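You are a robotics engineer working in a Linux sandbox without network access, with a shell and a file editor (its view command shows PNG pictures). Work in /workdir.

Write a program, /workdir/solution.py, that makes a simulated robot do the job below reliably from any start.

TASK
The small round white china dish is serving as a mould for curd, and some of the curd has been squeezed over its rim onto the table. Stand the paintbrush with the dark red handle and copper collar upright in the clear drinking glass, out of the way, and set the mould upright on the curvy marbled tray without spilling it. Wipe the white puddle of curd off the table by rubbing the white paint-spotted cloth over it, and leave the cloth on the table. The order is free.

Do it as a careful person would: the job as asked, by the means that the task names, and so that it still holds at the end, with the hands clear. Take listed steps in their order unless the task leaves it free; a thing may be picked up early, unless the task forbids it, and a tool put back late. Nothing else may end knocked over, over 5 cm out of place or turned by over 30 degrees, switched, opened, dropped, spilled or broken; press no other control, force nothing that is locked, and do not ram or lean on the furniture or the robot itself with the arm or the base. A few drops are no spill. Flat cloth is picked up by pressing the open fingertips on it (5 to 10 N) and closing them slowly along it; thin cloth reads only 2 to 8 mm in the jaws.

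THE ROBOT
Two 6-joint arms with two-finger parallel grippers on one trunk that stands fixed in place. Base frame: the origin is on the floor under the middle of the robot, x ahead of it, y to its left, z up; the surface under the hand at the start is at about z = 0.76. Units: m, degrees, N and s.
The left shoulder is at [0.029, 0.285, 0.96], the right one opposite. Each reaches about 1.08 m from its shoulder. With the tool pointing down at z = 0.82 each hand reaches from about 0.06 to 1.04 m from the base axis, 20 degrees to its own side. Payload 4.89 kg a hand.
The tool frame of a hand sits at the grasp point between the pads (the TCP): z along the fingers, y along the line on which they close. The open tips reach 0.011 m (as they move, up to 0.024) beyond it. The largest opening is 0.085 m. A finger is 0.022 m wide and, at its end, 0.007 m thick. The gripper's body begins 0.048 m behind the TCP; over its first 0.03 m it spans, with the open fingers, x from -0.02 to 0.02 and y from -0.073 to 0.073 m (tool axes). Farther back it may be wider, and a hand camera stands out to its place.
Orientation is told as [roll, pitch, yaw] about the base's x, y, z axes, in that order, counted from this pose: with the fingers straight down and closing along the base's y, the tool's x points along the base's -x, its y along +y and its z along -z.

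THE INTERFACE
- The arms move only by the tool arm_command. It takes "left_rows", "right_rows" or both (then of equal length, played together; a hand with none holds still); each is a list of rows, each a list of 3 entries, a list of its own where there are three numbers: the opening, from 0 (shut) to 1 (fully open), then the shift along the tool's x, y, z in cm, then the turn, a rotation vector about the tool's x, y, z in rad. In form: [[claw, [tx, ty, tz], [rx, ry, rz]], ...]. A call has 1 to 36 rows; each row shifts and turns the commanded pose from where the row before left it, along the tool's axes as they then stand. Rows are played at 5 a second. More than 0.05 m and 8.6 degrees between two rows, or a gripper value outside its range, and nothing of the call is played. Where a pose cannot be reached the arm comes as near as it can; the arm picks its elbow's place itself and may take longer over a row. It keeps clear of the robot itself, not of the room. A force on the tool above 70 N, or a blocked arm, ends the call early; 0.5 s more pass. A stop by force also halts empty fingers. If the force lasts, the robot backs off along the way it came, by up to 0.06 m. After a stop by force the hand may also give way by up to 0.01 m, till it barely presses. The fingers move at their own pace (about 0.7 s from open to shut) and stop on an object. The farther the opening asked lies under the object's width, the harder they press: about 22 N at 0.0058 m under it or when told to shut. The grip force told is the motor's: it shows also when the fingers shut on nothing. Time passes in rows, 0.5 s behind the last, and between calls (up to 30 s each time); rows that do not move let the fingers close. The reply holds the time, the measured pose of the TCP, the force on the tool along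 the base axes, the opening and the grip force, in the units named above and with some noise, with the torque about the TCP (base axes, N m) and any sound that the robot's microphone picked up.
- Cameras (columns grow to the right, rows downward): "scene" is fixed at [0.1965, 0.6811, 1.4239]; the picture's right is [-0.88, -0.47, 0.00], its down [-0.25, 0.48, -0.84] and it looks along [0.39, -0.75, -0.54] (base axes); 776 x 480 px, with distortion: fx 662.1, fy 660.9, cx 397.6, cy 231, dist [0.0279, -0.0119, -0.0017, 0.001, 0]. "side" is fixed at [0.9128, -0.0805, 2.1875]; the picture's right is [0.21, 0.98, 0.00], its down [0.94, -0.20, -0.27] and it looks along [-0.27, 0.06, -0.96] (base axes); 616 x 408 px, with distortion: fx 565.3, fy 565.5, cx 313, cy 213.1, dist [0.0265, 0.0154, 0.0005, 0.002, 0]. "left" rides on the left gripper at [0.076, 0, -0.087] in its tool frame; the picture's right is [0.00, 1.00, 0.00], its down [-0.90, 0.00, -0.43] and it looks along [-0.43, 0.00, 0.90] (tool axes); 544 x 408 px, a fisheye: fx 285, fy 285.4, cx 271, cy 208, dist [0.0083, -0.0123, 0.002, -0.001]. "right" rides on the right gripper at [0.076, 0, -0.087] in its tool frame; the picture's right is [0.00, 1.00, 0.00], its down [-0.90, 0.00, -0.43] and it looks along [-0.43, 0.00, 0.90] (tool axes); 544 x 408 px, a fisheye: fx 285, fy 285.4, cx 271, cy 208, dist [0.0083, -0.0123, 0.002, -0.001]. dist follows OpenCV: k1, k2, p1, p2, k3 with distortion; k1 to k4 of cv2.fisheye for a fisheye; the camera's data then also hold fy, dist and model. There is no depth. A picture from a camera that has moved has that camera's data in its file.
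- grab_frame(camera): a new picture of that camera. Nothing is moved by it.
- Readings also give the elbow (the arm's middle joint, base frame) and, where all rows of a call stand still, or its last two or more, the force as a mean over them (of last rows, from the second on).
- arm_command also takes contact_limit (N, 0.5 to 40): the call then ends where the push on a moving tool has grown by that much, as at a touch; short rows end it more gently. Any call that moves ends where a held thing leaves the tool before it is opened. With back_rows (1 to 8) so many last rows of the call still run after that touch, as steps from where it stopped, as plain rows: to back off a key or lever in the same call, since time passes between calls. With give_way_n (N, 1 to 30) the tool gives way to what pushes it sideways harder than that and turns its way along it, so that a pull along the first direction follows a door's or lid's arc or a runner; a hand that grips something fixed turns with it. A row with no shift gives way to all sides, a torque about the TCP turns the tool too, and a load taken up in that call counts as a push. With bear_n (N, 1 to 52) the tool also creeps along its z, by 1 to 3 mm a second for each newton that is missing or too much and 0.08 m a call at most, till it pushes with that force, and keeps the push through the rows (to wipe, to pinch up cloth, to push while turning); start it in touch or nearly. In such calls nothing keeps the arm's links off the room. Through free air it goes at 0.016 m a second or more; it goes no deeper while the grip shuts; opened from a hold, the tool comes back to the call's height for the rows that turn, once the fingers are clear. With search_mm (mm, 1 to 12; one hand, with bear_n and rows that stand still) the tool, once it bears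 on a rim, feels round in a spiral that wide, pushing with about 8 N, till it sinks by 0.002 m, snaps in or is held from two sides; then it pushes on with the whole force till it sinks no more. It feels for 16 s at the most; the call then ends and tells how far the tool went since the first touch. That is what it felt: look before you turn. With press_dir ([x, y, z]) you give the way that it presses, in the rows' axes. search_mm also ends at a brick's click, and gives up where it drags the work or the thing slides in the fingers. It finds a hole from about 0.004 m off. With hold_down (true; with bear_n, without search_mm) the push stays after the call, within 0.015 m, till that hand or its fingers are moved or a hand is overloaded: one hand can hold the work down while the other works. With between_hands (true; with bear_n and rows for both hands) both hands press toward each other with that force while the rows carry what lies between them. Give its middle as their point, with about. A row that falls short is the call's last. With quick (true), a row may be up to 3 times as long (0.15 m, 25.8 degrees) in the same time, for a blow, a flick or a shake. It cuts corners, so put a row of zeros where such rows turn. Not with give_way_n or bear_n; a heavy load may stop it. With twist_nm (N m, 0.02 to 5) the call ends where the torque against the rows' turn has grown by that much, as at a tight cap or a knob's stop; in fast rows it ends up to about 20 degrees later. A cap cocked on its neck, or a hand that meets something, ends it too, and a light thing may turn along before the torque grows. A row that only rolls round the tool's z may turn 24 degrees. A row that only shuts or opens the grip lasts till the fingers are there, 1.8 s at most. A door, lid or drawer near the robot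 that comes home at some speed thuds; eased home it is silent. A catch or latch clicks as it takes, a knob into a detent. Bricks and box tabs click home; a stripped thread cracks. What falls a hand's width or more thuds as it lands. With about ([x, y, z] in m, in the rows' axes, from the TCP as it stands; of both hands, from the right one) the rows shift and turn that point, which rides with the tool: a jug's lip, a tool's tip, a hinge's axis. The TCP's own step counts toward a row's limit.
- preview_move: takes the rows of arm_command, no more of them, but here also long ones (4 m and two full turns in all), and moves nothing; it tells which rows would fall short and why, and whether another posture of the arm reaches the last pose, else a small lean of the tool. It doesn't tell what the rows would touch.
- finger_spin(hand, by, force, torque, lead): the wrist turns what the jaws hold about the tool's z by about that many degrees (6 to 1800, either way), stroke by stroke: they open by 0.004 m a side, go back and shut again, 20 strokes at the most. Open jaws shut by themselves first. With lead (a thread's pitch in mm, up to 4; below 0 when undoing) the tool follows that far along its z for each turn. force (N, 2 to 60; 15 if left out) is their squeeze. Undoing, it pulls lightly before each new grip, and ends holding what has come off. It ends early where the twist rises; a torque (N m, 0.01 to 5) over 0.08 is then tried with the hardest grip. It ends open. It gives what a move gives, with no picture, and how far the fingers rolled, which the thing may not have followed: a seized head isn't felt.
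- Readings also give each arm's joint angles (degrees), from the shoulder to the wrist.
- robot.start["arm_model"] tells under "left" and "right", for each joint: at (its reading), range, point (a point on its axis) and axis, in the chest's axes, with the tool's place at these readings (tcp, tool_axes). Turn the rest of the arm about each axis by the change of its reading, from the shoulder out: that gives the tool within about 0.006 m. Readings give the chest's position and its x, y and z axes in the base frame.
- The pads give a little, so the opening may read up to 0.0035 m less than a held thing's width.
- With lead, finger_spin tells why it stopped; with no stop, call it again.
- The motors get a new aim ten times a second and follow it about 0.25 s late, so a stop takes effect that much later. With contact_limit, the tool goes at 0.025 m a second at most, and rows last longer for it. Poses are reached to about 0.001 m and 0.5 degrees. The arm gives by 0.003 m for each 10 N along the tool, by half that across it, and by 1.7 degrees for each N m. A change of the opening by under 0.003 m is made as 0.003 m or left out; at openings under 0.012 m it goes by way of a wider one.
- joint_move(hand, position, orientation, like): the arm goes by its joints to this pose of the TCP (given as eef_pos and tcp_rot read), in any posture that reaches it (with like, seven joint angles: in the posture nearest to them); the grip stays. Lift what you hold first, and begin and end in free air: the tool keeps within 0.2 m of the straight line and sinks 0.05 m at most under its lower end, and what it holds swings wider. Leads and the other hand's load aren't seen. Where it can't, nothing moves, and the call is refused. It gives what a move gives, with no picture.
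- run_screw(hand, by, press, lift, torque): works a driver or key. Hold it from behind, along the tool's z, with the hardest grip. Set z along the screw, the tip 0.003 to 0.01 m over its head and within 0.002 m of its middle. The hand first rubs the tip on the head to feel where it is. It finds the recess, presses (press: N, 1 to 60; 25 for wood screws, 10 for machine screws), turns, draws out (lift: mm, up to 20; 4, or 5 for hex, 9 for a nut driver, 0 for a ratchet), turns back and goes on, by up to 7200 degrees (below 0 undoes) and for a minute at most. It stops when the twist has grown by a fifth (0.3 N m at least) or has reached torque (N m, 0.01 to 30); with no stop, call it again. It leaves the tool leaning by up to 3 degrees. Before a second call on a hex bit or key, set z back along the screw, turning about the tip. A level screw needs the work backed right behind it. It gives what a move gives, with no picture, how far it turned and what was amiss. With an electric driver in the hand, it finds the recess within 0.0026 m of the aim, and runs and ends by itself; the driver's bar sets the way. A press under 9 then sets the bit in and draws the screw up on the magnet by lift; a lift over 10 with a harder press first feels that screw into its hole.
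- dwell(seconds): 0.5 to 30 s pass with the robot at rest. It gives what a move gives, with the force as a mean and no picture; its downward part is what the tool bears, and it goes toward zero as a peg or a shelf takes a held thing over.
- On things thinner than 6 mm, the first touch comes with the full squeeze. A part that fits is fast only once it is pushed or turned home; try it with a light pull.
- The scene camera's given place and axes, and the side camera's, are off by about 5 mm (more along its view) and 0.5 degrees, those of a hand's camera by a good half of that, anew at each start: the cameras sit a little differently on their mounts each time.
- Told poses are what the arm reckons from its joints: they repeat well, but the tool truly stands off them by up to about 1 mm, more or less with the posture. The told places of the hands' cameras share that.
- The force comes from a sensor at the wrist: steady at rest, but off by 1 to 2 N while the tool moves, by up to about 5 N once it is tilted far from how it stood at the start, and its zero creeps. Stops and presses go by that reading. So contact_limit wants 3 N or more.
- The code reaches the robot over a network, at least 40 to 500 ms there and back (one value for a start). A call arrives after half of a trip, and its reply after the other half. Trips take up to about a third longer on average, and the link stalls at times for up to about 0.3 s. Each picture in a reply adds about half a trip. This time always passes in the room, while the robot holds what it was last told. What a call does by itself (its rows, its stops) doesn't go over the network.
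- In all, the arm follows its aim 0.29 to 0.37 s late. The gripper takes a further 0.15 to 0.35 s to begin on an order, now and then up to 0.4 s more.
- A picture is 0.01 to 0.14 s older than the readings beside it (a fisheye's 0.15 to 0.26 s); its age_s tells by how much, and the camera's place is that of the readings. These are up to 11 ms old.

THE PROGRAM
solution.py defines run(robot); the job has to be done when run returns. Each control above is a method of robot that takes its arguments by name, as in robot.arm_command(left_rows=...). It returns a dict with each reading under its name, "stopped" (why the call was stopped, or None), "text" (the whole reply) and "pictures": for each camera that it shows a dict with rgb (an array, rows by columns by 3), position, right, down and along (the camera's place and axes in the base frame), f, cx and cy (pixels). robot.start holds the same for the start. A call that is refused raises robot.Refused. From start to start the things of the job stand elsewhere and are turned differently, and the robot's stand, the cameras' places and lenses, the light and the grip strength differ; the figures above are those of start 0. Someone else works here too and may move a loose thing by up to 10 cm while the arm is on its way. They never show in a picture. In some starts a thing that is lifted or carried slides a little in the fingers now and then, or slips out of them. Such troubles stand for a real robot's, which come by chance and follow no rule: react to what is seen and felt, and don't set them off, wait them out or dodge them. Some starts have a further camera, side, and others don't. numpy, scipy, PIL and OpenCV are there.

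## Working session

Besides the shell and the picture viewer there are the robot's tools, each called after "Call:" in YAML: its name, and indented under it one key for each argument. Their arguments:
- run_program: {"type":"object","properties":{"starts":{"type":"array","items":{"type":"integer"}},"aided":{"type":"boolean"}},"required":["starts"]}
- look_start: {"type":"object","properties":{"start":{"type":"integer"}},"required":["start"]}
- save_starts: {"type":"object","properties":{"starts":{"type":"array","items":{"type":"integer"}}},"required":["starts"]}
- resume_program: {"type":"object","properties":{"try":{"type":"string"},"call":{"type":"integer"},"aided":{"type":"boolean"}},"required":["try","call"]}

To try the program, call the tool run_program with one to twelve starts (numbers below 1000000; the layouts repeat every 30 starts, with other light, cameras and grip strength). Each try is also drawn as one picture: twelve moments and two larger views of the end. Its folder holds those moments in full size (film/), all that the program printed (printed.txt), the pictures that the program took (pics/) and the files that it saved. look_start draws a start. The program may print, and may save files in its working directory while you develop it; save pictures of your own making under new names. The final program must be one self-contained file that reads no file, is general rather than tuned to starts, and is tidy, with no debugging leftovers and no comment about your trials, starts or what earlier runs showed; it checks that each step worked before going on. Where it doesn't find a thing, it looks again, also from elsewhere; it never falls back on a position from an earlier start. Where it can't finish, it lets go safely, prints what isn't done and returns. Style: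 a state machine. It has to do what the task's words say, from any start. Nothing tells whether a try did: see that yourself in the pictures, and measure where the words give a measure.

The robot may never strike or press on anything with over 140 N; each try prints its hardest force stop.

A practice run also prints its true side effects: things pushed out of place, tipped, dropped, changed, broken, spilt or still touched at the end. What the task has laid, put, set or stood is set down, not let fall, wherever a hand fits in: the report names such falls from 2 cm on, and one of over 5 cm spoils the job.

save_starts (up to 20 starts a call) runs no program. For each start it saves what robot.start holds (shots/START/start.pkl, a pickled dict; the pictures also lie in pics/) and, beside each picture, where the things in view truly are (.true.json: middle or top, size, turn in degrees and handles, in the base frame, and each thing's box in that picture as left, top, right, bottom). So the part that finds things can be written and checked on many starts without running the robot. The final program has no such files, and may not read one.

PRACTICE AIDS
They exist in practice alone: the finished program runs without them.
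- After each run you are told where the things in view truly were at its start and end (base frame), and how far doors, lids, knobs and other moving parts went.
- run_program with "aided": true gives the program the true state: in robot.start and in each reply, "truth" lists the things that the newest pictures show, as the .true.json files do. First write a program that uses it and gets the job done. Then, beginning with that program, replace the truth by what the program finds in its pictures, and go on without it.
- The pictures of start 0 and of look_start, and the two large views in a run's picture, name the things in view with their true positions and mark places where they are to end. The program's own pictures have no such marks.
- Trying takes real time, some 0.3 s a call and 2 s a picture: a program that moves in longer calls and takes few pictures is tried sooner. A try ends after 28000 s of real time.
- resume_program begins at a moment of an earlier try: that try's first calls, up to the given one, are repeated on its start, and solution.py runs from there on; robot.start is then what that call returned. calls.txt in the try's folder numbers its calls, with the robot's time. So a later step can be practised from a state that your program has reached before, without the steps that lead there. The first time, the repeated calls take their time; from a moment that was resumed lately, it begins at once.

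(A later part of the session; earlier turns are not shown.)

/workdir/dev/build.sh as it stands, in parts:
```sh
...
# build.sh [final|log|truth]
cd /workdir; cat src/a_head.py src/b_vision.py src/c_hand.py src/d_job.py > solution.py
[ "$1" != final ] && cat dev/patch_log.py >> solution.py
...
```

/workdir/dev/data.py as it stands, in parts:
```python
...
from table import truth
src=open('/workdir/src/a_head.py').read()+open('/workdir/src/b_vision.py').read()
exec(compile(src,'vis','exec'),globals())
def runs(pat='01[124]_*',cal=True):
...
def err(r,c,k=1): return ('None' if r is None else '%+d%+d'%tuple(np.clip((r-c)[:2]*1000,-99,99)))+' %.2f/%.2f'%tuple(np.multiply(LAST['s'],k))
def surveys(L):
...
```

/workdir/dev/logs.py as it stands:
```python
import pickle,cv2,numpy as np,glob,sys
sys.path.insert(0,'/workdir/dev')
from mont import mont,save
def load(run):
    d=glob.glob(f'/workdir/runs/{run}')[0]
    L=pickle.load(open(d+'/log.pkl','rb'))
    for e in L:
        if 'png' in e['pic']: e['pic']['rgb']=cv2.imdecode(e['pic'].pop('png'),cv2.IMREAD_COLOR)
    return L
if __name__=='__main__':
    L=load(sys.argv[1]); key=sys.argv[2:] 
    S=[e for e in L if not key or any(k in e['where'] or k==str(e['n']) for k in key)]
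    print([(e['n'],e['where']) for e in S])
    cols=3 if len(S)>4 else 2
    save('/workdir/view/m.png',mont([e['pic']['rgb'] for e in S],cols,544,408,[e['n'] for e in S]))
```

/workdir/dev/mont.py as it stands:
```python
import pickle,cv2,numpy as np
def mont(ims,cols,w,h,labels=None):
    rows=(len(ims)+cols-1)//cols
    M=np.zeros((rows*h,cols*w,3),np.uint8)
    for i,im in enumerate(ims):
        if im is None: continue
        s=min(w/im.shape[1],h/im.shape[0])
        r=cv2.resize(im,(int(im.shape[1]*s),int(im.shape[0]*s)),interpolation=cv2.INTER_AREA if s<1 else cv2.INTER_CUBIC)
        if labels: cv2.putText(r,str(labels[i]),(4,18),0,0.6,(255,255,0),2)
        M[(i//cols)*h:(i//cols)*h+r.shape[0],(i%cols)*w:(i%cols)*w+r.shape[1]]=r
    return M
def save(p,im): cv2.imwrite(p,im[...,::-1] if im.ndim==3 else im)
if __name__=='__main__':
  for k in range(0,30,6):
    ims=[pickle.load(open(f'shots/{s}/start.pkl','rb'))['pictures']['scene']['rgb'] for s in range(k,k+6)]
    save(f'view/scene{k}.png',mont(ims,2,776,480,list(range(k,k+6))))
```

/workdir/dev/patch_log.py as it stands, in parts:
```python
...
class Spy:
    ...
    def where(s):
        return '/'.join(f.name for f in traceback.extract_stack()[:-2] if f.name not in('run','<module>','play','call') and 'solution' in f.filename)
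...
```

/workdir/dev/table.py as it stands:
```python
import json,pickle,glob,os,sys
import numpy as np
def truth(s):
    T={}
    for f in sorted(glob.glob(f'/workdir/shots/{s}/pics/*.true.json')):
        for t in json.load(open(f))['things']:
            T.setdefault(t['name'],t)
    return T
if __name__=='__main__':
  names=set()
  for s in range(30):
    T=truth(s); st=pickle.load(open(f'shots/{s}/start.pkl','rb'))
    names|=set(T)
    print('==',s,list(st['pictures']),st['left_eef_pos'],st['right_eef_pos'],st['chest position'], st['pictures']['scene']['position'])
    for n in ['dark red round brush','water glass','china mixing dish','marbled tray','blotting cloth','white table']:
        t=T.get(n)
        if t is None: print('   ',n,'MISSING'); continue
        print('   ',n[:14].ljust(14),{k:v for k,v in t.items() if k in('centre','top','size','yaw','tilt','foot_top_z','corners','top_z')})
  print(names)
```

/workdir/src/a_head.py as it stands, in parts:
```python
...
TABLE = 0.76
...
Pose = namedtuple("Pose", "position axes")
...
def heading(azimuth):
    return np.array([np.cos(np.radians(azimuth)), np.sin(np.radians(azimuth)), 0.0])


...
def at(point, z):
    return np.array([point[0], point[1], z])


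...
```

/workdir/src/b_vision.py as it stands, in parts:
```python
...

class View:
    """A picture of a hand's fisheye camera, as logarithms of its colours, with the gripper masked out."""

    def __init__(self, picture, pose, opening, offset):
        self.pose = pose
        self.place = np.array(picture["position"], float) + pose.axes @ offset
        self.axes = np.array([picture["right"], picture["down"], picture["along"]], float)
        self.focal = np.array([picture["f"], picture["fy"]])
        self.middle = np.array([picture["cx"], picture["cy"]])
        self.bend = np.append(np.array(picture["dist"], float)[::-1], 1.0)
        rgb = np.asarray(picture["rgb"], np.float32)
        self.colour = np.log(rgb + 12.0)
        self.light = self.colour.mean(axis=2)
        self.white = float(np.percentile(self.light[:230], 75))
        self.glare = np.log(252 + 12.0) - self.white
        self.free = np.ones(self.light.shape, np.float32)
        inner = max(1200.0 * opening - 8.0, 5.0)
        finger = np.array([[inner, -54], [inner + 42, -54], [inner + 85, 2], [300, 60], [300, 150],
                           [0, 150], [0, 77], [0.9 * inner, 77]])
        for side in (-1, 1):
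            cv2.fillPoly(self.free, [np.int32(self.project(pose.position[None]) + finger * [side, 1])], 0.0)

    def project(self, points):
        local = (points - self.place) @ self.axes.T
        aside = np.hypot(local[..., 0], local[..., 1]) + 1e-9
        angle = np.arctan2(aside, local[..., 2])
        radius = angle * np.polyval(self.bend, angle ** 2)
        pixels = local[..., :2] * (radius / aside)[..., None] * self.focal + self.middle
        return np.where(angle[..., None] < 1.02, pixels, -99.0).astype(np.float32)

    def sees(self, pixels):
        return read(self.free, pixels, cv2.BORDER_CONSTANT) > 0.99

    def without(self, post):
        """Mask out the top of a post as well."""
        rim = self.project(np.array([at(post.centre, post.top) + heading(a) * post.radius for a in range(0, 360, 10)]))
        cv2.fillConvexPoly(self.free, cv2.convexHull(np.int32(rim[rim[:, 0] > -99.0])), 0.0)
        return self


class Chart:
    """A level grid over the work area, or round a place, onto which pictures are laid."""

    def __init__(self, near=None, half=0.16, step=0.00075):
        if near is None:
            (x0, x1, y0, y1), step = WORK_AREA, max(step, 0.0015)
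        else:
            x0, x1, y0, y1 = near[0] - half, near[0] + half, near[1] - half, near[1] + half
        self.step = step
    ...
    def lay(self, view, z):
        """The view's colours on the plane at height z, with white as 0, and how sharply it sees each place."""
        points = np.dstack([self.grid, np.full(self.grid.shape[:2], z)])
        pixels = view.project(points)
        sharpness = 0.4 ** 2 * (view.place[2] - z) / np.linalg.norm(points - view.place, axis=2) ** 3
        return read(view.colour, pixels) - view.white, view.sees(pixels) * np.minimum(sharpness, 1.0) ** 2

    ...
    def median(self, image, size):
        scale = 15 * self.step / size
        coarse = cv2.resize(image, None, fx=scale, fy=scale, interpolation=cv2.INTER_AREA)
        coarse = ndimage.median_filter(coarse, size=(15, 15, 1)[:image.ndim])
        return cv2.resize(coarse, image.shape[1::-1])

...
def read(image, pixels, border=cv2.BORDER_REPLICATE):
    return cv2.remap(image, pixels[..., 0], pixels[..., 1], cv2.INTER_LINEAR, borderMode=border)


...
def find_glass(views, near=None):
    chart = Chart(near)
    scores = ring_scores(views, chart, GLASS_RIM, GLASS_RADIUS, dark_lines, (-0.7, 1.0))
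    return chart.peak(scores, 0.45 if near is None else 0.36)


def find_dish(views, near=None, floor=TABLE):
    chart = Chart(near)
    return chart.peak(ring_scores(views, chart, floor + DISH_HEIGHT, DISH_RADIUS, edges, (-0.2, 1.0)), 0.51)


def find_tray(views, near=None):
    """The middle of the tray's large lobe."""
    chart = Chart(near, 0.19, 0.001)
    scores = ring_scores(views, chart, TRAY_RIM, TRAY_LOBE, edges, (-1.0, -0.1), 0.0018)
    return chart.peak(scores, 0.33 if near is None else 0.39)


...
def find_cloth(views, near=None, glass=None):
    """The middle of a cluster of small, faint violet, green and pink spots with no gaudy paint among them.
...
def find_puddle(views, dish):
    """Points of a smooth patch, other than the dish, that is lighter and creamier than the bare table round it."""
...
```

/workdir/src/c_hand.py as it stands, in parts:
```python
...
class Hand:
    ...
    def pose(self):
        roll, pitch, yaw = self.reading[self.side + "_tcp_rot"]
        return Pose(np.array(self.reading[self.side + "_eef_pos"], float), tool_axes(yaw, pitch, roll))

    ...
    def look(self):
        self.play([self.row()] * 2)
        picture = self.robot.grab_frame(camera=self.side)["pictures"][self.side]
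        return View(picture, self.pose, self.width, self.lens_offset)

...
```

```bash
cd /workdir && cat > dev/t_glare.py <<'E'
# both hand cameras overexposed: which finders of the survey still work
import sys; sys.path.insert(0,'dev')
from data import *
cv2.setNumThreads(1)
def regain(L,M):
    S=surveys(L)[0]; G={}
    for cam in('left','right'):
        m=np.mean([np.median(e['pic']['rgb'][40:230,100:444]) for e in S if e['cam']==cam][:2]); G[cam]=max(1,M/m)
    for e in L:
        e['pic0']=e.get('pic0',e['pic']); p=dict(e['pic0']); 
        p['rgb']=np.uint8(np.clip(p['rgb']*G[e['cam']]+0.5,0,255)); e['pic']=p
        e['view']=View(p,e['pose'],e['read'][e['cam']+'_grip_width'],e['C'])
if __name__=='__main__':
  for name,L in runs(sys.argv[1]):
    for M in map(float,sys.argv[2].split(',')):
        for e in L: e['pic']=e.get('pic0',e['pic'])
        regain(L,M); S=surveys(L)[0]; V=[e['view'] for e in S]; c=lambda n:next(e['c'](n) for e in S if {'glass':'water glass','dish':'china mixing dish','tray':'marbled tray','cloth':'blotting cloth'}[n] in e['T'])
        g=find_glass(V); o='g '+err(g,c('glass')); d=find_dish(V); o+=' d '+err(d,c('dish')); t=find_tray(V); o+=' t '+err(t,c('tray'))
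        o+=' c '+err(find_cloth(V,None,g),c('cloth'),100); p=find_puddle(V,d)
        tb=np.array(S[0]['T']['white table']['top'])+[-0.343,-0.382,0]
        o+=' p '+('None' if p is None else '%d %+d%+d'%(len(p)*2.25/100,*((p.mean(axis=0)-tb[:2])*1000)))
        print(name,M,o,flush=True)
E
(python3 dev/t_glare.py '014_*' 0,230,245 > /tmp/g1.txt 2>&1 & python3 dev/t_glare.py '021_start11[0-5]' 0,230,245 > /tmp/g2.txt 2>&1; wait); cat /tmp/g1.txt /tmp/g2.txt
```

```text
014_start60 0.0 g -3+0 0.70/0.36 d -3+1 0.67/0.29 t -47-2 0.40/0.24 c +0+8 2.95/0.83 p 42 -2+0
014_start60 230.0 g -3+0 0.69/0.36 d -5+0 0.67/0.29 t -47-2 0.41/0.25 c +2+8 1.15/0.39 p None
014_start60 245.0 g -3+0 0.68/0.37 d -5+0 0.67/0.30 t -47-2 0.41/0.25 c +11+8 0.71/0.19 p None
014_start61 0.0 g -2-3 0.76/0.37 d -3-2 0.72/0.32 t -44+0 0.42/0.27 c +6+7 3.28/0.90 p 45 +0+0
014_start61 230.0 g -2-3 0.75/0.38 d -3-2 0.73/0.36 t -44+0 0.43/0.27 c +15+8 1.02/0.25 p None
014_start61 245.0 g -2-3 0.73/0.38 d -3-2 0.72/0.36 t -44+0 0.43/0.27 c None 0.56/0.22 p None
014_start62 0.0 g +0+1 0.67/0.32 d -4+1 0.73/0.38 t -45+0 0.40/0.23 c +9+9 2.72/1.05 p 41 +0+2
014_start62 230.0 g +0+1 0.66/0.32 d -4+1 0.73/0.38 t -45+0 0.40/0.24 c -15-99 1.98/1.21 p None
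014_start62 245.0 g +0+1 0.65/0.33 d -4+1 0.73/0.38 t -45+0 0.40/0.24 c -17-99 1.92/0.61 p None
014_start63 0.0 g -2+0 0.77/0.31 d -4+0 0.72/0.41 t -45+0 0.41/0.23 c +6+9 3.46/0.96 p 42 -1+1
014_start63 230.0 g -2+0 0.77/0.32 d -4+0 0.73/0.41 t -45+0 0.42/0.23 c +8+10 2.08/0.47 p 33 +1+1
014_start63 245.0 g -2+0 0.77/0.32 d -4+0 0.72/0.41 t -45+0 0.42/0.24 c +11+9 1.26/0.28 p None
014_start64 0.0 g -1-3 0.59/0.30 d -1-3 0.74/0.36 t -43-4 0.43/0.26 c +1+9 3.85/1.36 p 41 +0-2
014_start64 230.0 g -1-3 0.59/0.30 d -1-1 0.73/0.36 t -43-4 0.43/0.26 c +4+9 1.61/0.67 p None
014_start64 245.0 g -1-3 0.59/0.30 d -1-1 0.71/0.36 t -43-4 0.43/0.26 c -14-99 1.39/1.01 p None
014_start65 0.0 g -1-2 0.71/0.31 d -1-2 0.77/0.36 t -43-3 0.45/0.25 c +3+9 3.79/1.27 p 42 +0-1
014_start65 230.0 g -1-2 0.71/0.31 d -1-2 0.77/0.36 t -43-3 0.45/0.25 c +9+7 1.93/0.63 p None
014_start65 245.0 g -1-2 0.70/0.31 d -1-2 0.76/0.36 t -43-3 0.45/0.25 c +10+7 1.09/0.44 p None
021_start110 0.0 g -1-1 0.83/0.31 d +0+0 0.79/0.39 t -44-3 0.44/0.26 c +6+6 3.33/0.97 p 42 +0-1
021_start110 230.0 g -1-1 0.83/0.32 d +0+0 0.79/0.39 t -44-3 0.44/0.27 c +14+6 1.84/0.34 p 27 +0-4
021_start110 245.0 g -1-1 0.83/0.32 d +0+0 0.79/0.38 t -44-3 0.44/0.26 c +15+6 1.17/0.41 p None
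021_start111 0.0 g -2-2 0.52/0.28 d -2-1 0.70/0.38 t -42-3 0.43/0.23 c +8+6 3.86/1.09 p 42 +0-1
021_start111 230.0 g -2-2 0.52/0.28 d -2-1 0.70/0.38 t -42-3 0.44/0.24 c +11+6 3.35/0.94 p 42 +0+0
021_start111 245.0 g -2-2 0.51/0.28 d -2-1 0.71/0.38 t -42-3 0.44/0.24 c +12+6 2.28/0.53 p None
021_start112 0.0 g +0+0 0.70/0.32 d -2+0 0.72/0.36 t -44+0 0.45/0.27 c +10+9 3.15/1.08 p 42 +0+1
021_start112 230.0 g +0+0 0.71/0.33 d -2+0 0.71/0.36 t -44+0 0.45/0.27 c +13+9 1.41/0.29 p None
021_start112 245.0 g +0+0 0.71/0.33 d -2+0 0.71/0.36 t -44+0 0.45/0.27 c +15+10 0.81/0.19 p None
021_start113 0.0 g -4-1 0.79/0.37 d -3-1 0.76/0.35 t -48-2 0.43/0.25 c +10+8 3.09/0.93 p 41 -1+0
021_start113 230.0 g -4-1 0.80/0.37 d -3-1 0.76/0.35 t -48-2 0.43/0.25 c +13+8 1.71/0.29 p 39 -3+0
021_start113 245.0 g -4-1 0.79/0.37 d -3-1 0.75/0.35 t -48-2 0.43/0.25 c +13+9 0.91/0.13 p None
021_start114 0.0 g -2-2 0.88/0.29 d -3-1 0.76/0.29 t -46-3 0.46/0.27 c +0+10 3.70/1.29 p 42 -1-1
021_start114 230.0 g -2-2 0.88/0.29 d -3-1 0.75/0.29 t -46-3 0.46/0.27 c +6+9 2.47/0.78 p 38 -3+0
021_start114 245.0 g -2-2 0.87/0.29 d -3-1 0.74/0.29 t -46-3 0.46/0.27 c +12+7 1.49/0.31 p None
021_start115 0.0 g -1-1 0.82/0.34 d -2+1 0.67/0.39 t -44+1 0.44/0.24 c +6+10 3.06/1.01 p 42 +0+1
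021_start115 230.0 g -1-1 0.81/0.34 d -2+1 0.67/0.39 t -44+1 0.44/0.24 c +13+9 2.15/0.62 p 28 -7+0
021_start115 245.0 g -1-1 0.81/0.34 d -2+1 0.65/0.39 t -44+1 0.44/0.24 c +15+9 1.28/0.26 p None
```

```bash
cd /workdir && python3 - <<'E'
import sys; sys.path.insert(0,'dev')
from data import *
for pat,cam in(('012_start43','left'),('014_start63','left')):
  for name,L in runs(pat):
    tb=np.array(L[0]['T']['white table']['top'])+[-0.343,-0.382,0]
    print(name,tb)
    for e in L:
        if e['cam']!=cam: continue
        im=e['pic']['rgb']; v=e['view']
        P=np.array([tb+heading(a)*0.07 for a in range(0,360,30)]+[tb]); P[:,2]=TABLE
        px=v.project(P[None]); s=v.sees(px)[0]; c=read(im,px)[0].mean(axis=1)
        print('%-28s z%.2f x%.2f y%+.2f mean %.0f centre %.0f sat %.2f  dark(body) %.1f  ring %s puddle %s'%(e['where'][:28],e['pose'].position[2]-TABLE,*e['pose'].position[:2],im.mean(),im[104:304,136:408].mean(),(im.min(axis=2)>250).mean(),im[395:405,250:290].mean(),int(np.median(c[:-1][s[:-1]])) if s[:-1].any() else None,int(c[-1]) if s[-1] else None))
E
```

```text
012_start43 [ 0.482 -0.032  0.76 ]
survey/look                  z0.31 x0.44 y+0.13 mean 161 centre 211 sat 0.04  dark(body) 18.2  ring 233 puddle 253
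survey/look                  z0.31 x0.76 y+0.13 mean 176 centre 208 sat 0.26  dark(body) 27.0  ring None puddle None
pick_brush/view_from_above/l z0.17 x0.88 y+0.16 mean 156 centre 154 sat 0.04  dark(body) 19.5  ring None puddle None
pick_brush/look              z0.13 x0.85 y+0.20 mean 177 centre 182 sat 0.14  dark(body) 55.2  ring 232 puddle 252
pick_brush/look              z0.06 x0.85 y+0.20 mean 156 centre 135 sat 0.04  dark(body) 48.2  ring 217 puddle None
pick_brush/look              z0.08 x0.85 y+0.20 mean 157 centre 146 sat 0.01  dark(body) 37.7  ring 210 puddle 231
carry_brush/look             z0.26 x0.75 y-0.02 mean 155 centre 179 sat 0.11  dark(body) 18.5  ring None puddle None
carry_brush/look             z0.24 x0.87 y-0.07 mean 144 centre 139 sat 0.13  dark(body) 24.2  ring None puddle None
carry_brush/look             z0.18 x0.87 y-0.07 mean 137 centre 136 sat 0.00  dark(body) 19.6  ring None puddle None
stand_brush/look             z0.14 x0.85 y-0.06 mean 139 centre 144 sat 0.01  dark(body) 18.5  ring None puddle None
check_brush/look             z0.18 x0.80 y-0.04 mean 122 centre 122 sat 0.00  dark(body) 21.7  ring None puddle None
check_brush/look             z0.26 x0.73 y-0.10 mean 143 centre 172 sat 0.01  dark(body) 22.6  ring None puddle None
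pick_dish/view_from_above/lo z0.17 x0.88 y+0.16 mean 152 centre 158 sat 0.00  dark(body) 17.2  ring None puddle None
pick_dish/look               z0.13 x0.61 y-0.23 mean 154 centre 177 sat 0.01  dark(body) 16.3  ring 199 puddle None
pick_dish/look               z0.06 x0.60 y-0.24 mean 158 centre 170 sat 0.03  dark(body) 17.9  ring None puddle None
pick_dish/look               z0.04 x0.60 y-0.25 mean 151 centre 155 sat 0.03  dark(body) 12.7  ring None puddle None
carry_dish/look              z0.07 x0.60 y-0.25 mean 155 centre 179 sat 0.04  dark(body) 10.8  ring None puddle None
carry_dish/look              z0.07 x0.69 y-0.10 mean 194 centre 216 sat 0.42  dark(body) 18.5  ring None puddle None
carry_dish/look              z0.07 x0.78 y+0.05 mean 176 centre 199 sat 0.17  dark(body) 18.8  ring None puddle None
carry_dish/look              z0.07 x0.87 y+0.21 mean 156 centre 151 sat 0.09  dark(body) 14.3  ring None puddle None
carry_dish/look              z0.13 x0.88 y+0.22 mean 186 centre 185 sat 0.46  dark(body) 25.4  ring None puddle None
pinch_cloth/view_from_above/ z0.17 x0.52 y-0.03 mean 191 centre 227 sat 0.11  dark(body) 21.7  ring 239 puddle 253
pinch_cloth/view_from_above/ z0.17 x0.72 y-0.05 mean 199 centre 233 sat 0.43  dark(body) 29.4  ring 250 puddle None
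pinch_cloth/look             z0.05 x0.69 y-0.04 mean 175 centre 207 sat 0.00  dark(body) 22.2  ring None puddle None
pinch_cloth/look             z0.15 x0.69 y-0.04 mean 174 centre 195 sat 0.01  dark(body) 17.0  ring 176 puddle None
wipe/view_from_above/look    z0.17 x0.71 y-0.05 mean 185 centre 215 sat 0.03  dark(body) 25.3  ring 233 puddle None
wipe/view_from_above/look    z0.12 x0.52 y-0.03 mean 194 centre 223 sat 0.04  dark(body) 24.9  ring 237 puddle 244
014_start63 [ 0.432 -0.032  0.76 ]
survey/scan/look             z0.31 x0.40 y+0.13 mean 107 centre 146 sat 0.00  dark(body) 9.4  ring 162 puddle 183
survey/scan/look             z0.31 x0.62 y+0.13 mean 125 centre 146 sat 0.00  dark(body) 13.5  ring 173 puddle 192
survey/scan/look             z0.31 x0.80 y+0.13 mean 125 centre 158 sat 0.00  dark(body) 19.2  ring None puddle None
pick_brush/locate/look_at/lo z0.17 x0.83 y+0.16 mean 126 centre 123 sat 0.00  dark(body) 15.3  ring None puddle None
pick_brush/look              z0.13 x0.80 y+0.20 mean 131 centre 132 sat 0.00  dark(body) 40.6  ring 170 puddle 191
pick_brush/look              z0.06 x0.80 y+0.20 mean 135 centre 115 sat 0.00  dark(body) 42.6  ring 187 puddle 202
pick_brush/look              z0.08 x0.80 y+0.20 mean 140 centre 129 sat 0.00  dark(body) 34.4  ring 187 puddle 206
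carry_brush/look             z0.24 x0.85 y-0.15 mean 100 centre 102 sat 0.00  dark(body) 17.1  ring None puddle None
lower_brush/look             z0.20 x0.85 y-0.15 mean 108 centre 112 sat 0.00  dark(body) 18.2  ring None puddle None
check_brush/look_at/look     z0.27 x0.79 y-0.17 mean 105 centre 124 sat 0.00  dark(body) 19.0  ring None puddle None
check_brush/look_at/look     z0.27 x0.82 y-0.11 mean 121 centre 113 sat 0.00  dark(body) 22.6  ring None puddle None
pick_dish/locate/look_at/loo z0.27 x0.82 y+0.16 mean 152 centre 176 sat 0.02  dark(body) 21.6  ring None puddle None
pick_dish/locate/look_at/loo z0.27 x0.38 y-0.24 mean 110 centre 143 sat 0.00  dark(body) 11.6  ring 177 puddle 195
pick_dish/look               z0.13 x0.43 y-0.19 mean 122 centre 148 sat 0.00  dark(body) 12.5  ring 184 puddle 202
pick_dish/look               z0.07 x0.42 y-0.20 mean 114 centre 127 sat 0.00  dark(body) 11.4  ring 173 puddle 191
carry_dish/look              z0.07 x0.75 y+0.11 mean 112 centre 118 sat 0.00  dark(body) 9.6  ring 175 puddle None
carry_dish/look              z0.07 x0.84 y+0.20 mean 123 centre 111 sat 0.00  dark(body) 11.1  ring None puddle None
check_dish/locate/look_at/lo z0.27 x0.82 y+0.17 mean 130 centre 152 sat 0.00  dark(body) 17.1  ring None puddle None
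check_dish/locate/look_at/lo z0.27 x0.82 y+0.17 mean 133 centre 156 sat 0.00  dark(body) 17.7  ring None puddle None
pinch_cloth/locate/look_at/l z0.27 x0.66 y-0.03 mean 136 centre 174 sat 0.00  dark(body) 16.4  ring 187 puddle None
pinch_cloth/look             z0.07 x0.65 y-0.03 mean 145 centre 176 sat 0.00  dark(body) 17.8  ring 141 puddle None
check_table/locate/look_at/l z0.27 x0.66 y-0.03 mean 141 centre 180 sat 0.00  dark(body) 17.9  ring 195 puddle None
check_table/locate/look_at/l z0.27 x0.59 y-0.03 mean 130 centre 166 sat 0.00  dark(body) 17.2  ring 189 puddle None
check_table/locate/look_at/l z0.27 x0.62 y+0.03 mean 130 centre 168 sat 0.00  dark(body) 18.0  ring 183 puddle 189
survey/scan/look             z0.27 x0.47 y+0.20 mean 128 centre 146 sat 0.00  dark(body) 12.2  ring 182 puddle 187
survey/scan/look             z0.27 x0.69 y+0.20 mean 134 centre 149 sat 0.00  dark(body) 18.2  ring 199 puddle None
survey/scan/look             z0.27 x0.87 y+0.20 mean 119 centre 149 sat 0.00  dark(body) 17.4  ring None puddle None
survey/scan/look             z0.29 x0.35 y+0.06 mean 102 centre 149 sat 0.00  dark(body) 9.7  ring 167 puddle 174
survey/scan/look             z0.29 x0.57 y+0.06 mean 126 centre 149 sat 0.00  dark(body) 13.4  ring 174 puddle 179
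survey/scan/look             z0.29 x0.75 y+0.06 mean 122 centre 156 sat 0.00  dark(body) 17.6  ring None puddle None
survey/scan/look             z0.31 x0.40 y+0.13 mean 115 centre 151 sat 0.00  dark(body) 10.8  ring 176 puddle 183
survey/scan/look             z0.31 x0.62 y+0.13 mean 129 centre 144 sat 0.00  dark(body) 15.1  ring 184 puddle 186
survey/scan/look             z0.31 x0.80 y+0.13 mean 127 centre 161 sat 0.00  dark(body) 19.0  ring None puddle None
survey/scan/look             z0.27 x0.47 y+0.20 mean 119 centre 136 sat 0.00  dark(body) 10.6  ring 163 puddle 172
survey/scan/look             z0.27 x0.69 y+0.20 mean 124 centre 140 sat 0.00  dark(body) 15.9  ring 185 puddle None
survey/scan/look             z0.27 x0.87 y+0.20 mean 132 centre 165 sat 0.00  dark(body) 20.7  ring None puddle None
```

```bash
cd /workdir && python3 - <<'E'
import sys; sys.path.insert(0,'dev')
from data import *
ds=sorted(glob.glob('runs/025_*'))
ims=[cv2.imread(d+'/pics/000_scene.png')[...,::-1] for d in ds]
save('view/m.png',mont(ims,4,440,272,[d[14:] for d in ds]))
print(sum(os.path.exists(d+'/pics/000_side.png') for d in glob.glob('runs/02[45]_*')))
E
```

```text
24
```

View /workdir/view/m.png

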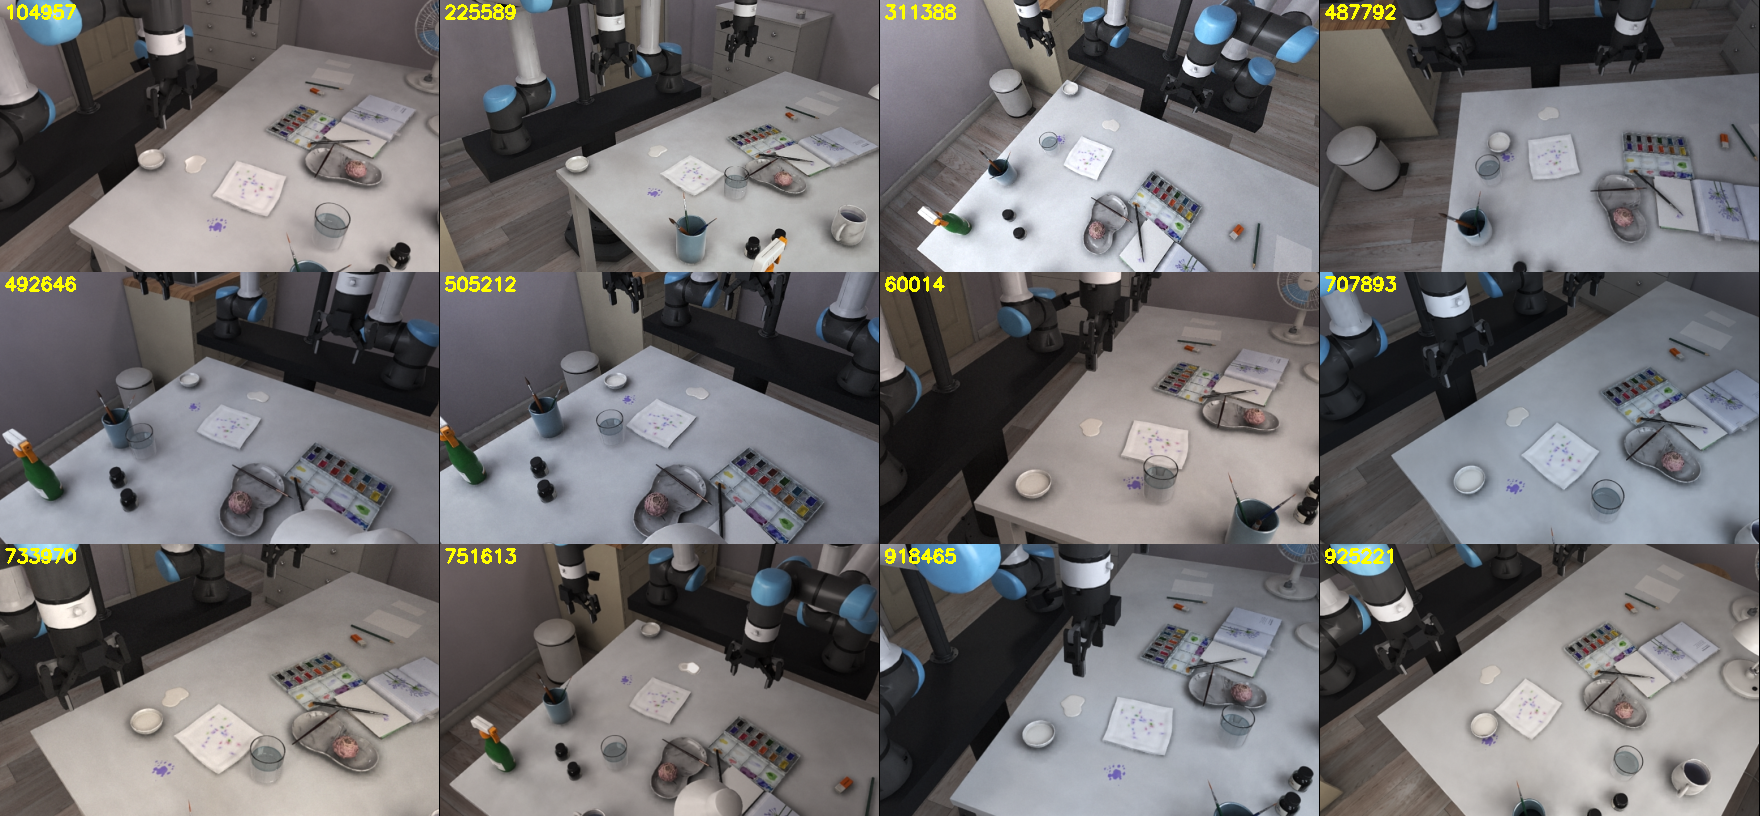

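```bash
cd /workdir && cat runs/025_start104957/pics/000_scene.json; echo; cat runs/025_start104957/pics/000_left.json; echo; python3 - <<'E'
import pickle
s=pickle.load(open('/workdir/shots/3/start.pkl','rb'))
print({k:(v if k!='rgb' else v.shape) for k,v in s['pictures']['scene'].items()})
import glob,json
m={}
for f in glob.glob('/workdir/runs/*/pics/000_*.json'):
    c=json.load(open(f)); m.setdefault((f.split('_')[-1],c.get('model'),len(c.get('dist',[]))),[]).append(c.get('f',c.get('fx')))
for k,v in m.items(): print(k,len(v),min(v),max(v))
E
cat > dev/t_scene.py <<'E'
import sys,json; sys.path.insert(0,'dev')
from data import *
def TT(n):
    T={}
    for f in glob.glob(f'/workdir/shots/{n%30}/pics/*.true.json'):
        j=json.load(open(f))
        for t in (j if isinstance(j,list) else j.get('things',j.get('truth'))): T[t['name']]=t
    return T
def pic(f):
    c=json.load(open(f+'.json')); c['rgb']=cv2.imread(f+'.png')[...,::-1].copy(); return c
def hv(f,w=0.085):
    c=pic(f); R=np.array([c['right'],c['down'],c['along']]).T@np.array([[0,1,0],[-0.903,0,-0.43],[-0.43,0,0.903]])
    return View(c,Pose(np.array(c['position'])-R@[0.076,0,-0.087],R),w,np.zeros(3))
if __name__=='__main__':
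  for n,fs in((311388,(127,131,135,171)),(104957,(128,131,136,171))):
    c=np.array(TT(n)['blotting cloth']['centre'])
    for f in fs: print(n,f,err(find_cloth([hv(f'runs/025_start{n}/pics/{f}_left',0.085 if f==171 and 0 else 0.068)],c),c,100))
E
python3 dev/t_scene.py
```

```text
{"position": [0.9313, -0.6706, 1.4542], "right": [0.8614, 0.5079, 0.0], "down": [0.2918, -0.4949, -0.8185], "along": [-0.4157, 0.705, -0.5745], "f": 580.9, "cx": 397.6, "cy": 231.0, "fy": 579.8, "dist": [0.0279, -0.0119, -0.0017, 0.001, 0], "model": "radial", "age_s": 0.022}
{"position": [0.4428, 0.213, 1.2499], "right": [-0.0003, 1.0, 0.0001], "down": [0.9029, 0.0001, 0.4298], "along": [0.4298, 0.0002, -0.9029], "f": 285.0, "cx": 271.0, "cy": 208.0, "fy": 285.4, "dist": [0.0083, -0.0123, 0.002, -0.001], "model": "fisheye", "age_s": 0.225}
{'position': array([1.3428, 0.5648, 1.7917]), 'right': array([-0.6492,  0.7606,  0.    ]), 'down': array([ 0.5262,  0.4491, -0.7221]), 'along': array([-0.5493, -0.4688, -0.6917]), 'f': 662.1, 'cx': 397.6, 'cy': 231.0, 'fy': 660.9, 'dist': array([ 0.0279, -0.0119, -0.0017,  0.001 ,  0.    ]), 'model': 'radial', 'age_s': 0.081, 'rgb': (480, 776, 3)}
('left.json', 'fisheye', 4) 99 285.0 285.0
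('scene.json', 'radial', 5) 99 414.0 662.1
('side.json', 'radial', 5) 99 316.7 565.3
('right.json', 'fisheye', 4) 99 285.0 285.0
311388 127 None 0.52/0.14
311388 131 None 0.10/0.03
311388 135 None 0.27/0.04
311388 171 +4+8 4.26/1.31
104957 128 None 0.44/0.07
104957 131 None 0.27/0.05
104957 136 None 0.56/0.08
104957 171 -1+13 2.48/0.66
```

```bash
cd /workdir && cp -r src src_v1 && python3 - <<'E'
s=open('src/b_vision.py').read()
old=s[s.index('class View:'):s.index('class Chart:')]
new='''class View:
    """A camera's picture, as logarithms of its colours."""

    def __init__(self, picture):
        self.place = np.array(picture["position"], float)
        self.axes = np.array([picture["right"], picture["down"], picture["along"]], float)
        self.focal = np.array([picture["f"], picture["fy"]])
        self.middle = np.array([picture["cx"], picture["cy"]])
        self.fisheye = picture["model"] == "fisheye"
        self.bend = np.append(np.array(picture["dist"], float)[:4 if self.fisheye else 2][::-1], 1.0)
        self.colour = np.log(np.asarray(picture["rgb"], np.float32) + 12.0)
        self.light = self.colour.mean(axis=2)
        self.white = float(np.percentile(self.light[:230] if self.fisheye else self.light, 75))
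        self.glare = np.log(252 + 12.0) - self.white
        self.free = np.ones(self.light.shape, np.float32)

    def project(self, points):
        local = (points - self.place) @ self.axes.T
        aside = np.hypot(local[..., 0], local[..., 1]) + 1e-9
        angle = np.arctan2(aside, local[..., 2])
        radius = angle if self.fisheye else np.tan(angle)
        radius = radius * np.polyval(self.bend, radius ** 2)
        pixels = local[..., :2] * (radius / aside)[..., None] * self.focal + self.middle
        return np.where(angle[..., None] < 1.02, pixels, -99.0).astype(np.float32)

    def sees(self, pixels):
        return read(self.free, pixels, cv2.BORDER_CONSTANT) > 0.99

    def without(self, post):
        """Mask out the top of a post."""
        rim = self.project(np.array([at(post.centre, post.top) + heading(a) * post.radius for a in range(0, 360, 10)]))
        cv2.fillConvexPoly(self.free, cv2.convexHull(np.int32(rim[rim[:, 0] > -99.0])), 0.0)
        return self


class HandView(View):
    """A picture from a hand, with the gripper masked out."""

    def __init__(self, picture, pose, opening, offset):
        super().__init__(picture)
        self.pose = pose
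        self.place += pose.axes @ offset
        inner = max(1200.0 * opening - 8.0, 5.0)
        finger = np.array([[inner, -54], [inner + 42, -54], [inner + 85, 2], [300, 60], [300, 150],
                           [0, 150], [0, 77], [0.9 * inner, 77]])
        for side in (-1, 1):
            cv2.fillPoly(self.free, [np.int32(self.project(pose.position[None]) + finger * [side, 1])], 0.0)


'''
s=s.replace(old,new)
s=s.replace('''        sharpness = 0.4 ** 2 * (view.place[2] - z) / np.linalg.norm(points - view.place, axis=2) ** 3
''','''        sharpness = SHARP[view.fisheye] ** 2 * (view.place[2] - z) / np.linalg.norm(points - view.place, axis=2) ** 3
''')
s=s.replace('class View:\n','SHARP={True:0.4,False:1.5}\nclass View:\n',1)
open('src/b_vision.py','w').write(s)
s=open('src/c_hand.py').read()
s=s.replace('return View(picture, self.pose','return HandView(picture, self.pose')
open('src/c_hand.py','w').write(s)
E
sed -i 's/=View(/=HandView(/g; s/return View(/return HandView(/' dev/data.py dev/t_final.py dev/t_glare.py dev/t_scene.py; grep -n "View(" dev/patch_log.py dev/data.py dev/t_final.py dev/t_scene.py
cat > dev/t_scene2.py <<'E'
import sys; sys.path.insert(0,'dev')
from t_scene import *
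cv2.setNumThreads(1)
D={}
for d in sorted(glob.glob('runs/*_start*')+glob.glob('shots/*')):
    n=int(d.split('start')[-1].split('/')[-1]); f=glob.glob(d+'/pics/*scene.png')
    if f: D[n]=sorted(f)[0][:-4]
if __name__=='__main__':
  for n in sorted(D)[int(sys.argv[1])::2]:
    T=TT(n); v=View(pic(D[n])); tb=np.array(T['white table']['top'])+[-0.343,-0.382,0]
    p=find_puddle([v],np.array(T['china mixing dish']['centre']))
    c=find_cloth([v],None,np.array(T['water glass']['centre']))
    print(n,'cloth',err(c,np.array(T['blotting cloth']['centre']),100),' p '+('None' if p is None else '%d %+d%+d'%(len(p)*2.25/100,*((p.mean(axis=0)-tb[:2])*1000))),flush=True)
E
(python3 dev/t_scene2.py 0 > /tmp/s0.txt 2>&1 & python3 dev/t_scene2.py 1 > /tmp/s1.txt 2>&1; wait); sort -n /tmp/s0.txt /tmp/s1.txt | paste - - | column -t -s$'\t'
```

```text
dev/data.py:14:            e['view']=HandView(e['pic'],e['pose'],e['read'][e['cam']+'_grip_width'],np.zeros(3))
dev/data.py:27:                e['C']=C[e['cam']]; e['view']=HandView(e['pic'],e['pose'],e['read'][e['cam']+'_grip_width'],C[e['cam']])
dev/t_final.py:16:        e=dict(pic=c,view=HandView(c,Pose(np.array(c['position'])-R@[0.076,0,-0.087],R),0.085,np.zeros(3)))
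dev/t_scene.py:13:    return HandView(c,Pose(np.array(c['position'])-R@[0.076,0,-0.087],R),w,np.zeros(3))bash: column: command not found
```

```bash
cd /workdir && sort -n /tmp/s0.txt /tmp/s1.txt | sed 's/cloth //' | paste - - -
```

```text
0 +9+16 3.85/1.14  p None	1 -2+17 3.60/1.21  p 49 -15+9	2 +27+3 2.88/0.82  p 44 +17-3
3 +30+6 1.88/0.39  p 30 +15-9	4 +19+18 3.08/0.89  p 43 +7+10	5 +15+13 3.18/0.91  p 44 -2+5
6 +2+19 3.47/1.05  p None	7 +11+11 3.00/0.88  p 45 +0+0	8 +9+6 2.79/1.14  p 46 -8-2
9 +11+15 3.47/1.15  p 44 -3+5	10 +9+6 3.72/1.16  p 47 +1-5	11 +18+1 3.05/1.09  p 44 +6-5
12 -5+25 3.25/1.06  p 49 -22+17	13 +1+9 3.35/1.03  p 45 -14+0	14 +12-6 3.22/0.93  p 47 -5-14
15 +2+18 3.58/1.07  p 42 -1+6	16 +20-1 3.10/0.95  p 44 +4-8	17 +20+7 2.73/1.83  p 43 +7+0
18 +7+5 2.84/0.76  p 46 -8-1	19 +18+7 3.51/1.06  p 44 +12+0	20 +99+99 3.76/2.94  p None
21 +6+7 3.61/1.17  p 45 -6-1	22 +16+13 3.28/1.04  p 44 +7+4	23 +14+3 3.57/1.13  p 43 +5-6
24 +22+7 2.96/0.82  p 44 +10+0	25 +21+12 3.28/0.95  p 46 +7+5	26 +11+1 2.99/1.34  p 47 -8-7
27 +6+8 3.37/0.96  p 48 -10+0	28 +10+6 2.88/0.79  p 46 -4+0	29 +13+7 3.18/1.02  p 44 +2+1
30 +18+7 2.88/0.86  p 47 +3+0	31 +29+14 3.10/0.93  p None	32 +2+4 3.75/1.09  p 50 -20-1
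33 +24+16 3.43/0.98  p 46 +12+10	34 -1+3 2.95/0.85  p 45 -15-4	35 +21+0 2.82/0.83  p 43 +6-8
36 +0+15 3.53/1.17  p 45 -9+5	37 +9+2 2.35/0.67  p 45 -6-6	38 +6+1 3.10/1.03  p 44 -6-7
39 +10+3 3.25/0.92  p 42 -3-4	40 +15+7 2.81/0.70  p 45 +1+0	41 +0+13 3.26/1.08  p 43 -11+3
42 +6+9 2.57/0.75  p 44 -9+0	43 +24+12 2.97/0.98  p 44 +12+2	60 +2+2 2.75/0.90  p 48 -12-4
61 +24+10 2.98/0.84  p 46 +9+0	62 +24+6 3.22/1.01  p 44 +11+1	63 +14-1 2.99/0.79  p None
64 +4+9 3.92/1.22  p 44 -4+2	65 +3+9 3.17/1.53  p 45 -9+2	70 +9+4 2.73/0.77  p 48 -10-2
71 +12+9 3.30/1.11  p 45 -1+0	72 +14+6 3.60/1.12  p 46 +1+0	73 +15+15 3.20/0.94  p 46 +0+5
74 +2+2 3.78/1.23  p 49 -10-8	75 +11-2 3.95/1.25  p None	76 +11+15 3.00/0.93  p 45 -2+6
77 +15+1 2.53/0.75  p 46 +0-7	78 +19+0 3.59/1.05  p None	79 +17-3 3.57/1.07  p 46 +7-11
80 +3+4 3.29/0.97  p None	81 +18+13 3.84/1.34  p 44 +8+4	82 +16+6 3.13/0.97  p 45 +2-2
83 +19-5 3.67/1.10  p None	84 +16+9 2.82/0.84  p 44 +5+6	85 +15+7 2.88/0.81  p 45 +1+0
86 +14+12 3.67/1.17  p 46 +5+3	87 +16+14 3.61/1.10  p 47 +7+8	89 +15-4 2.74/0.86  p 44 +2-12
90 +8+5 2.56/0.79  p 47 -6-6	110 +9-5 3.32/1.05  p None	111 +14+4 3.25/0.96  p 47 +1+0
112 +18+4 3.14/1.02  p 45 +4-2	113 +16+9 3.58/1.10  p 43 +9+0	114 +15+15 3.28/1.00  p 44 +4+7
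115 +4+9 3.33/1.07  p 45 -6+1	116 +11-2 2.86/0.78  p 46 -3-10	117 None 0.17/0.12  p None
118 +11+7 1.44/0.36  p 22 -18-11	119 +15+6 3.15/0.97  p 45 -1-3	120 +26+17 2.96/0.97  p 45 +11+9
121 +6+13 3.10/0.95  p 46 -7+6	122 +15+13 3.37/1.11  p None	123 +12+1 3.13/1.00  p 44 -2-6
124 +1+9 3.34/1.01  p 44 -6+1	125 +7+10 3.31/1.12  p None	126 +17+3 2.68/0.78  p 46 -1-5
127 +2-5 3.10/1.02  p 45 -14-13	128 +21+3 3.33/1.02  p 44 +9-4	129 +31+12 2.57/1.41  p 44 +18+5
130 +10+10 2.97/0.93  p 43 -1+4	131 +18-1 2.22/0.64  p 44 +2-9	60014 +2+8 3.76/1.21  p 48 -10+2
104957 +14+15 3.13/0.88  p None	225589 -6+13 2.88/1.17  p 48 -20+2	311388 +15+6 2.37/2.00  p 43 +4-2
487792 +27+10 2.94/0.81  p 47 +12+5	492646 +24+6 2.72/0.77  p None	505212 +9+16 3.42/0.98  p 43 +8+6
707893 +18-1 3.66/1.11  p 43 +14-11	733970 +14+7 3.93/1.15  p None	751613 +10+11 3.26/0.94  p None
918465 +10+1 3.48/1.10  p 45 +0-6	925221 +12+4 2.90/0.86  p 45 -1+0	
```

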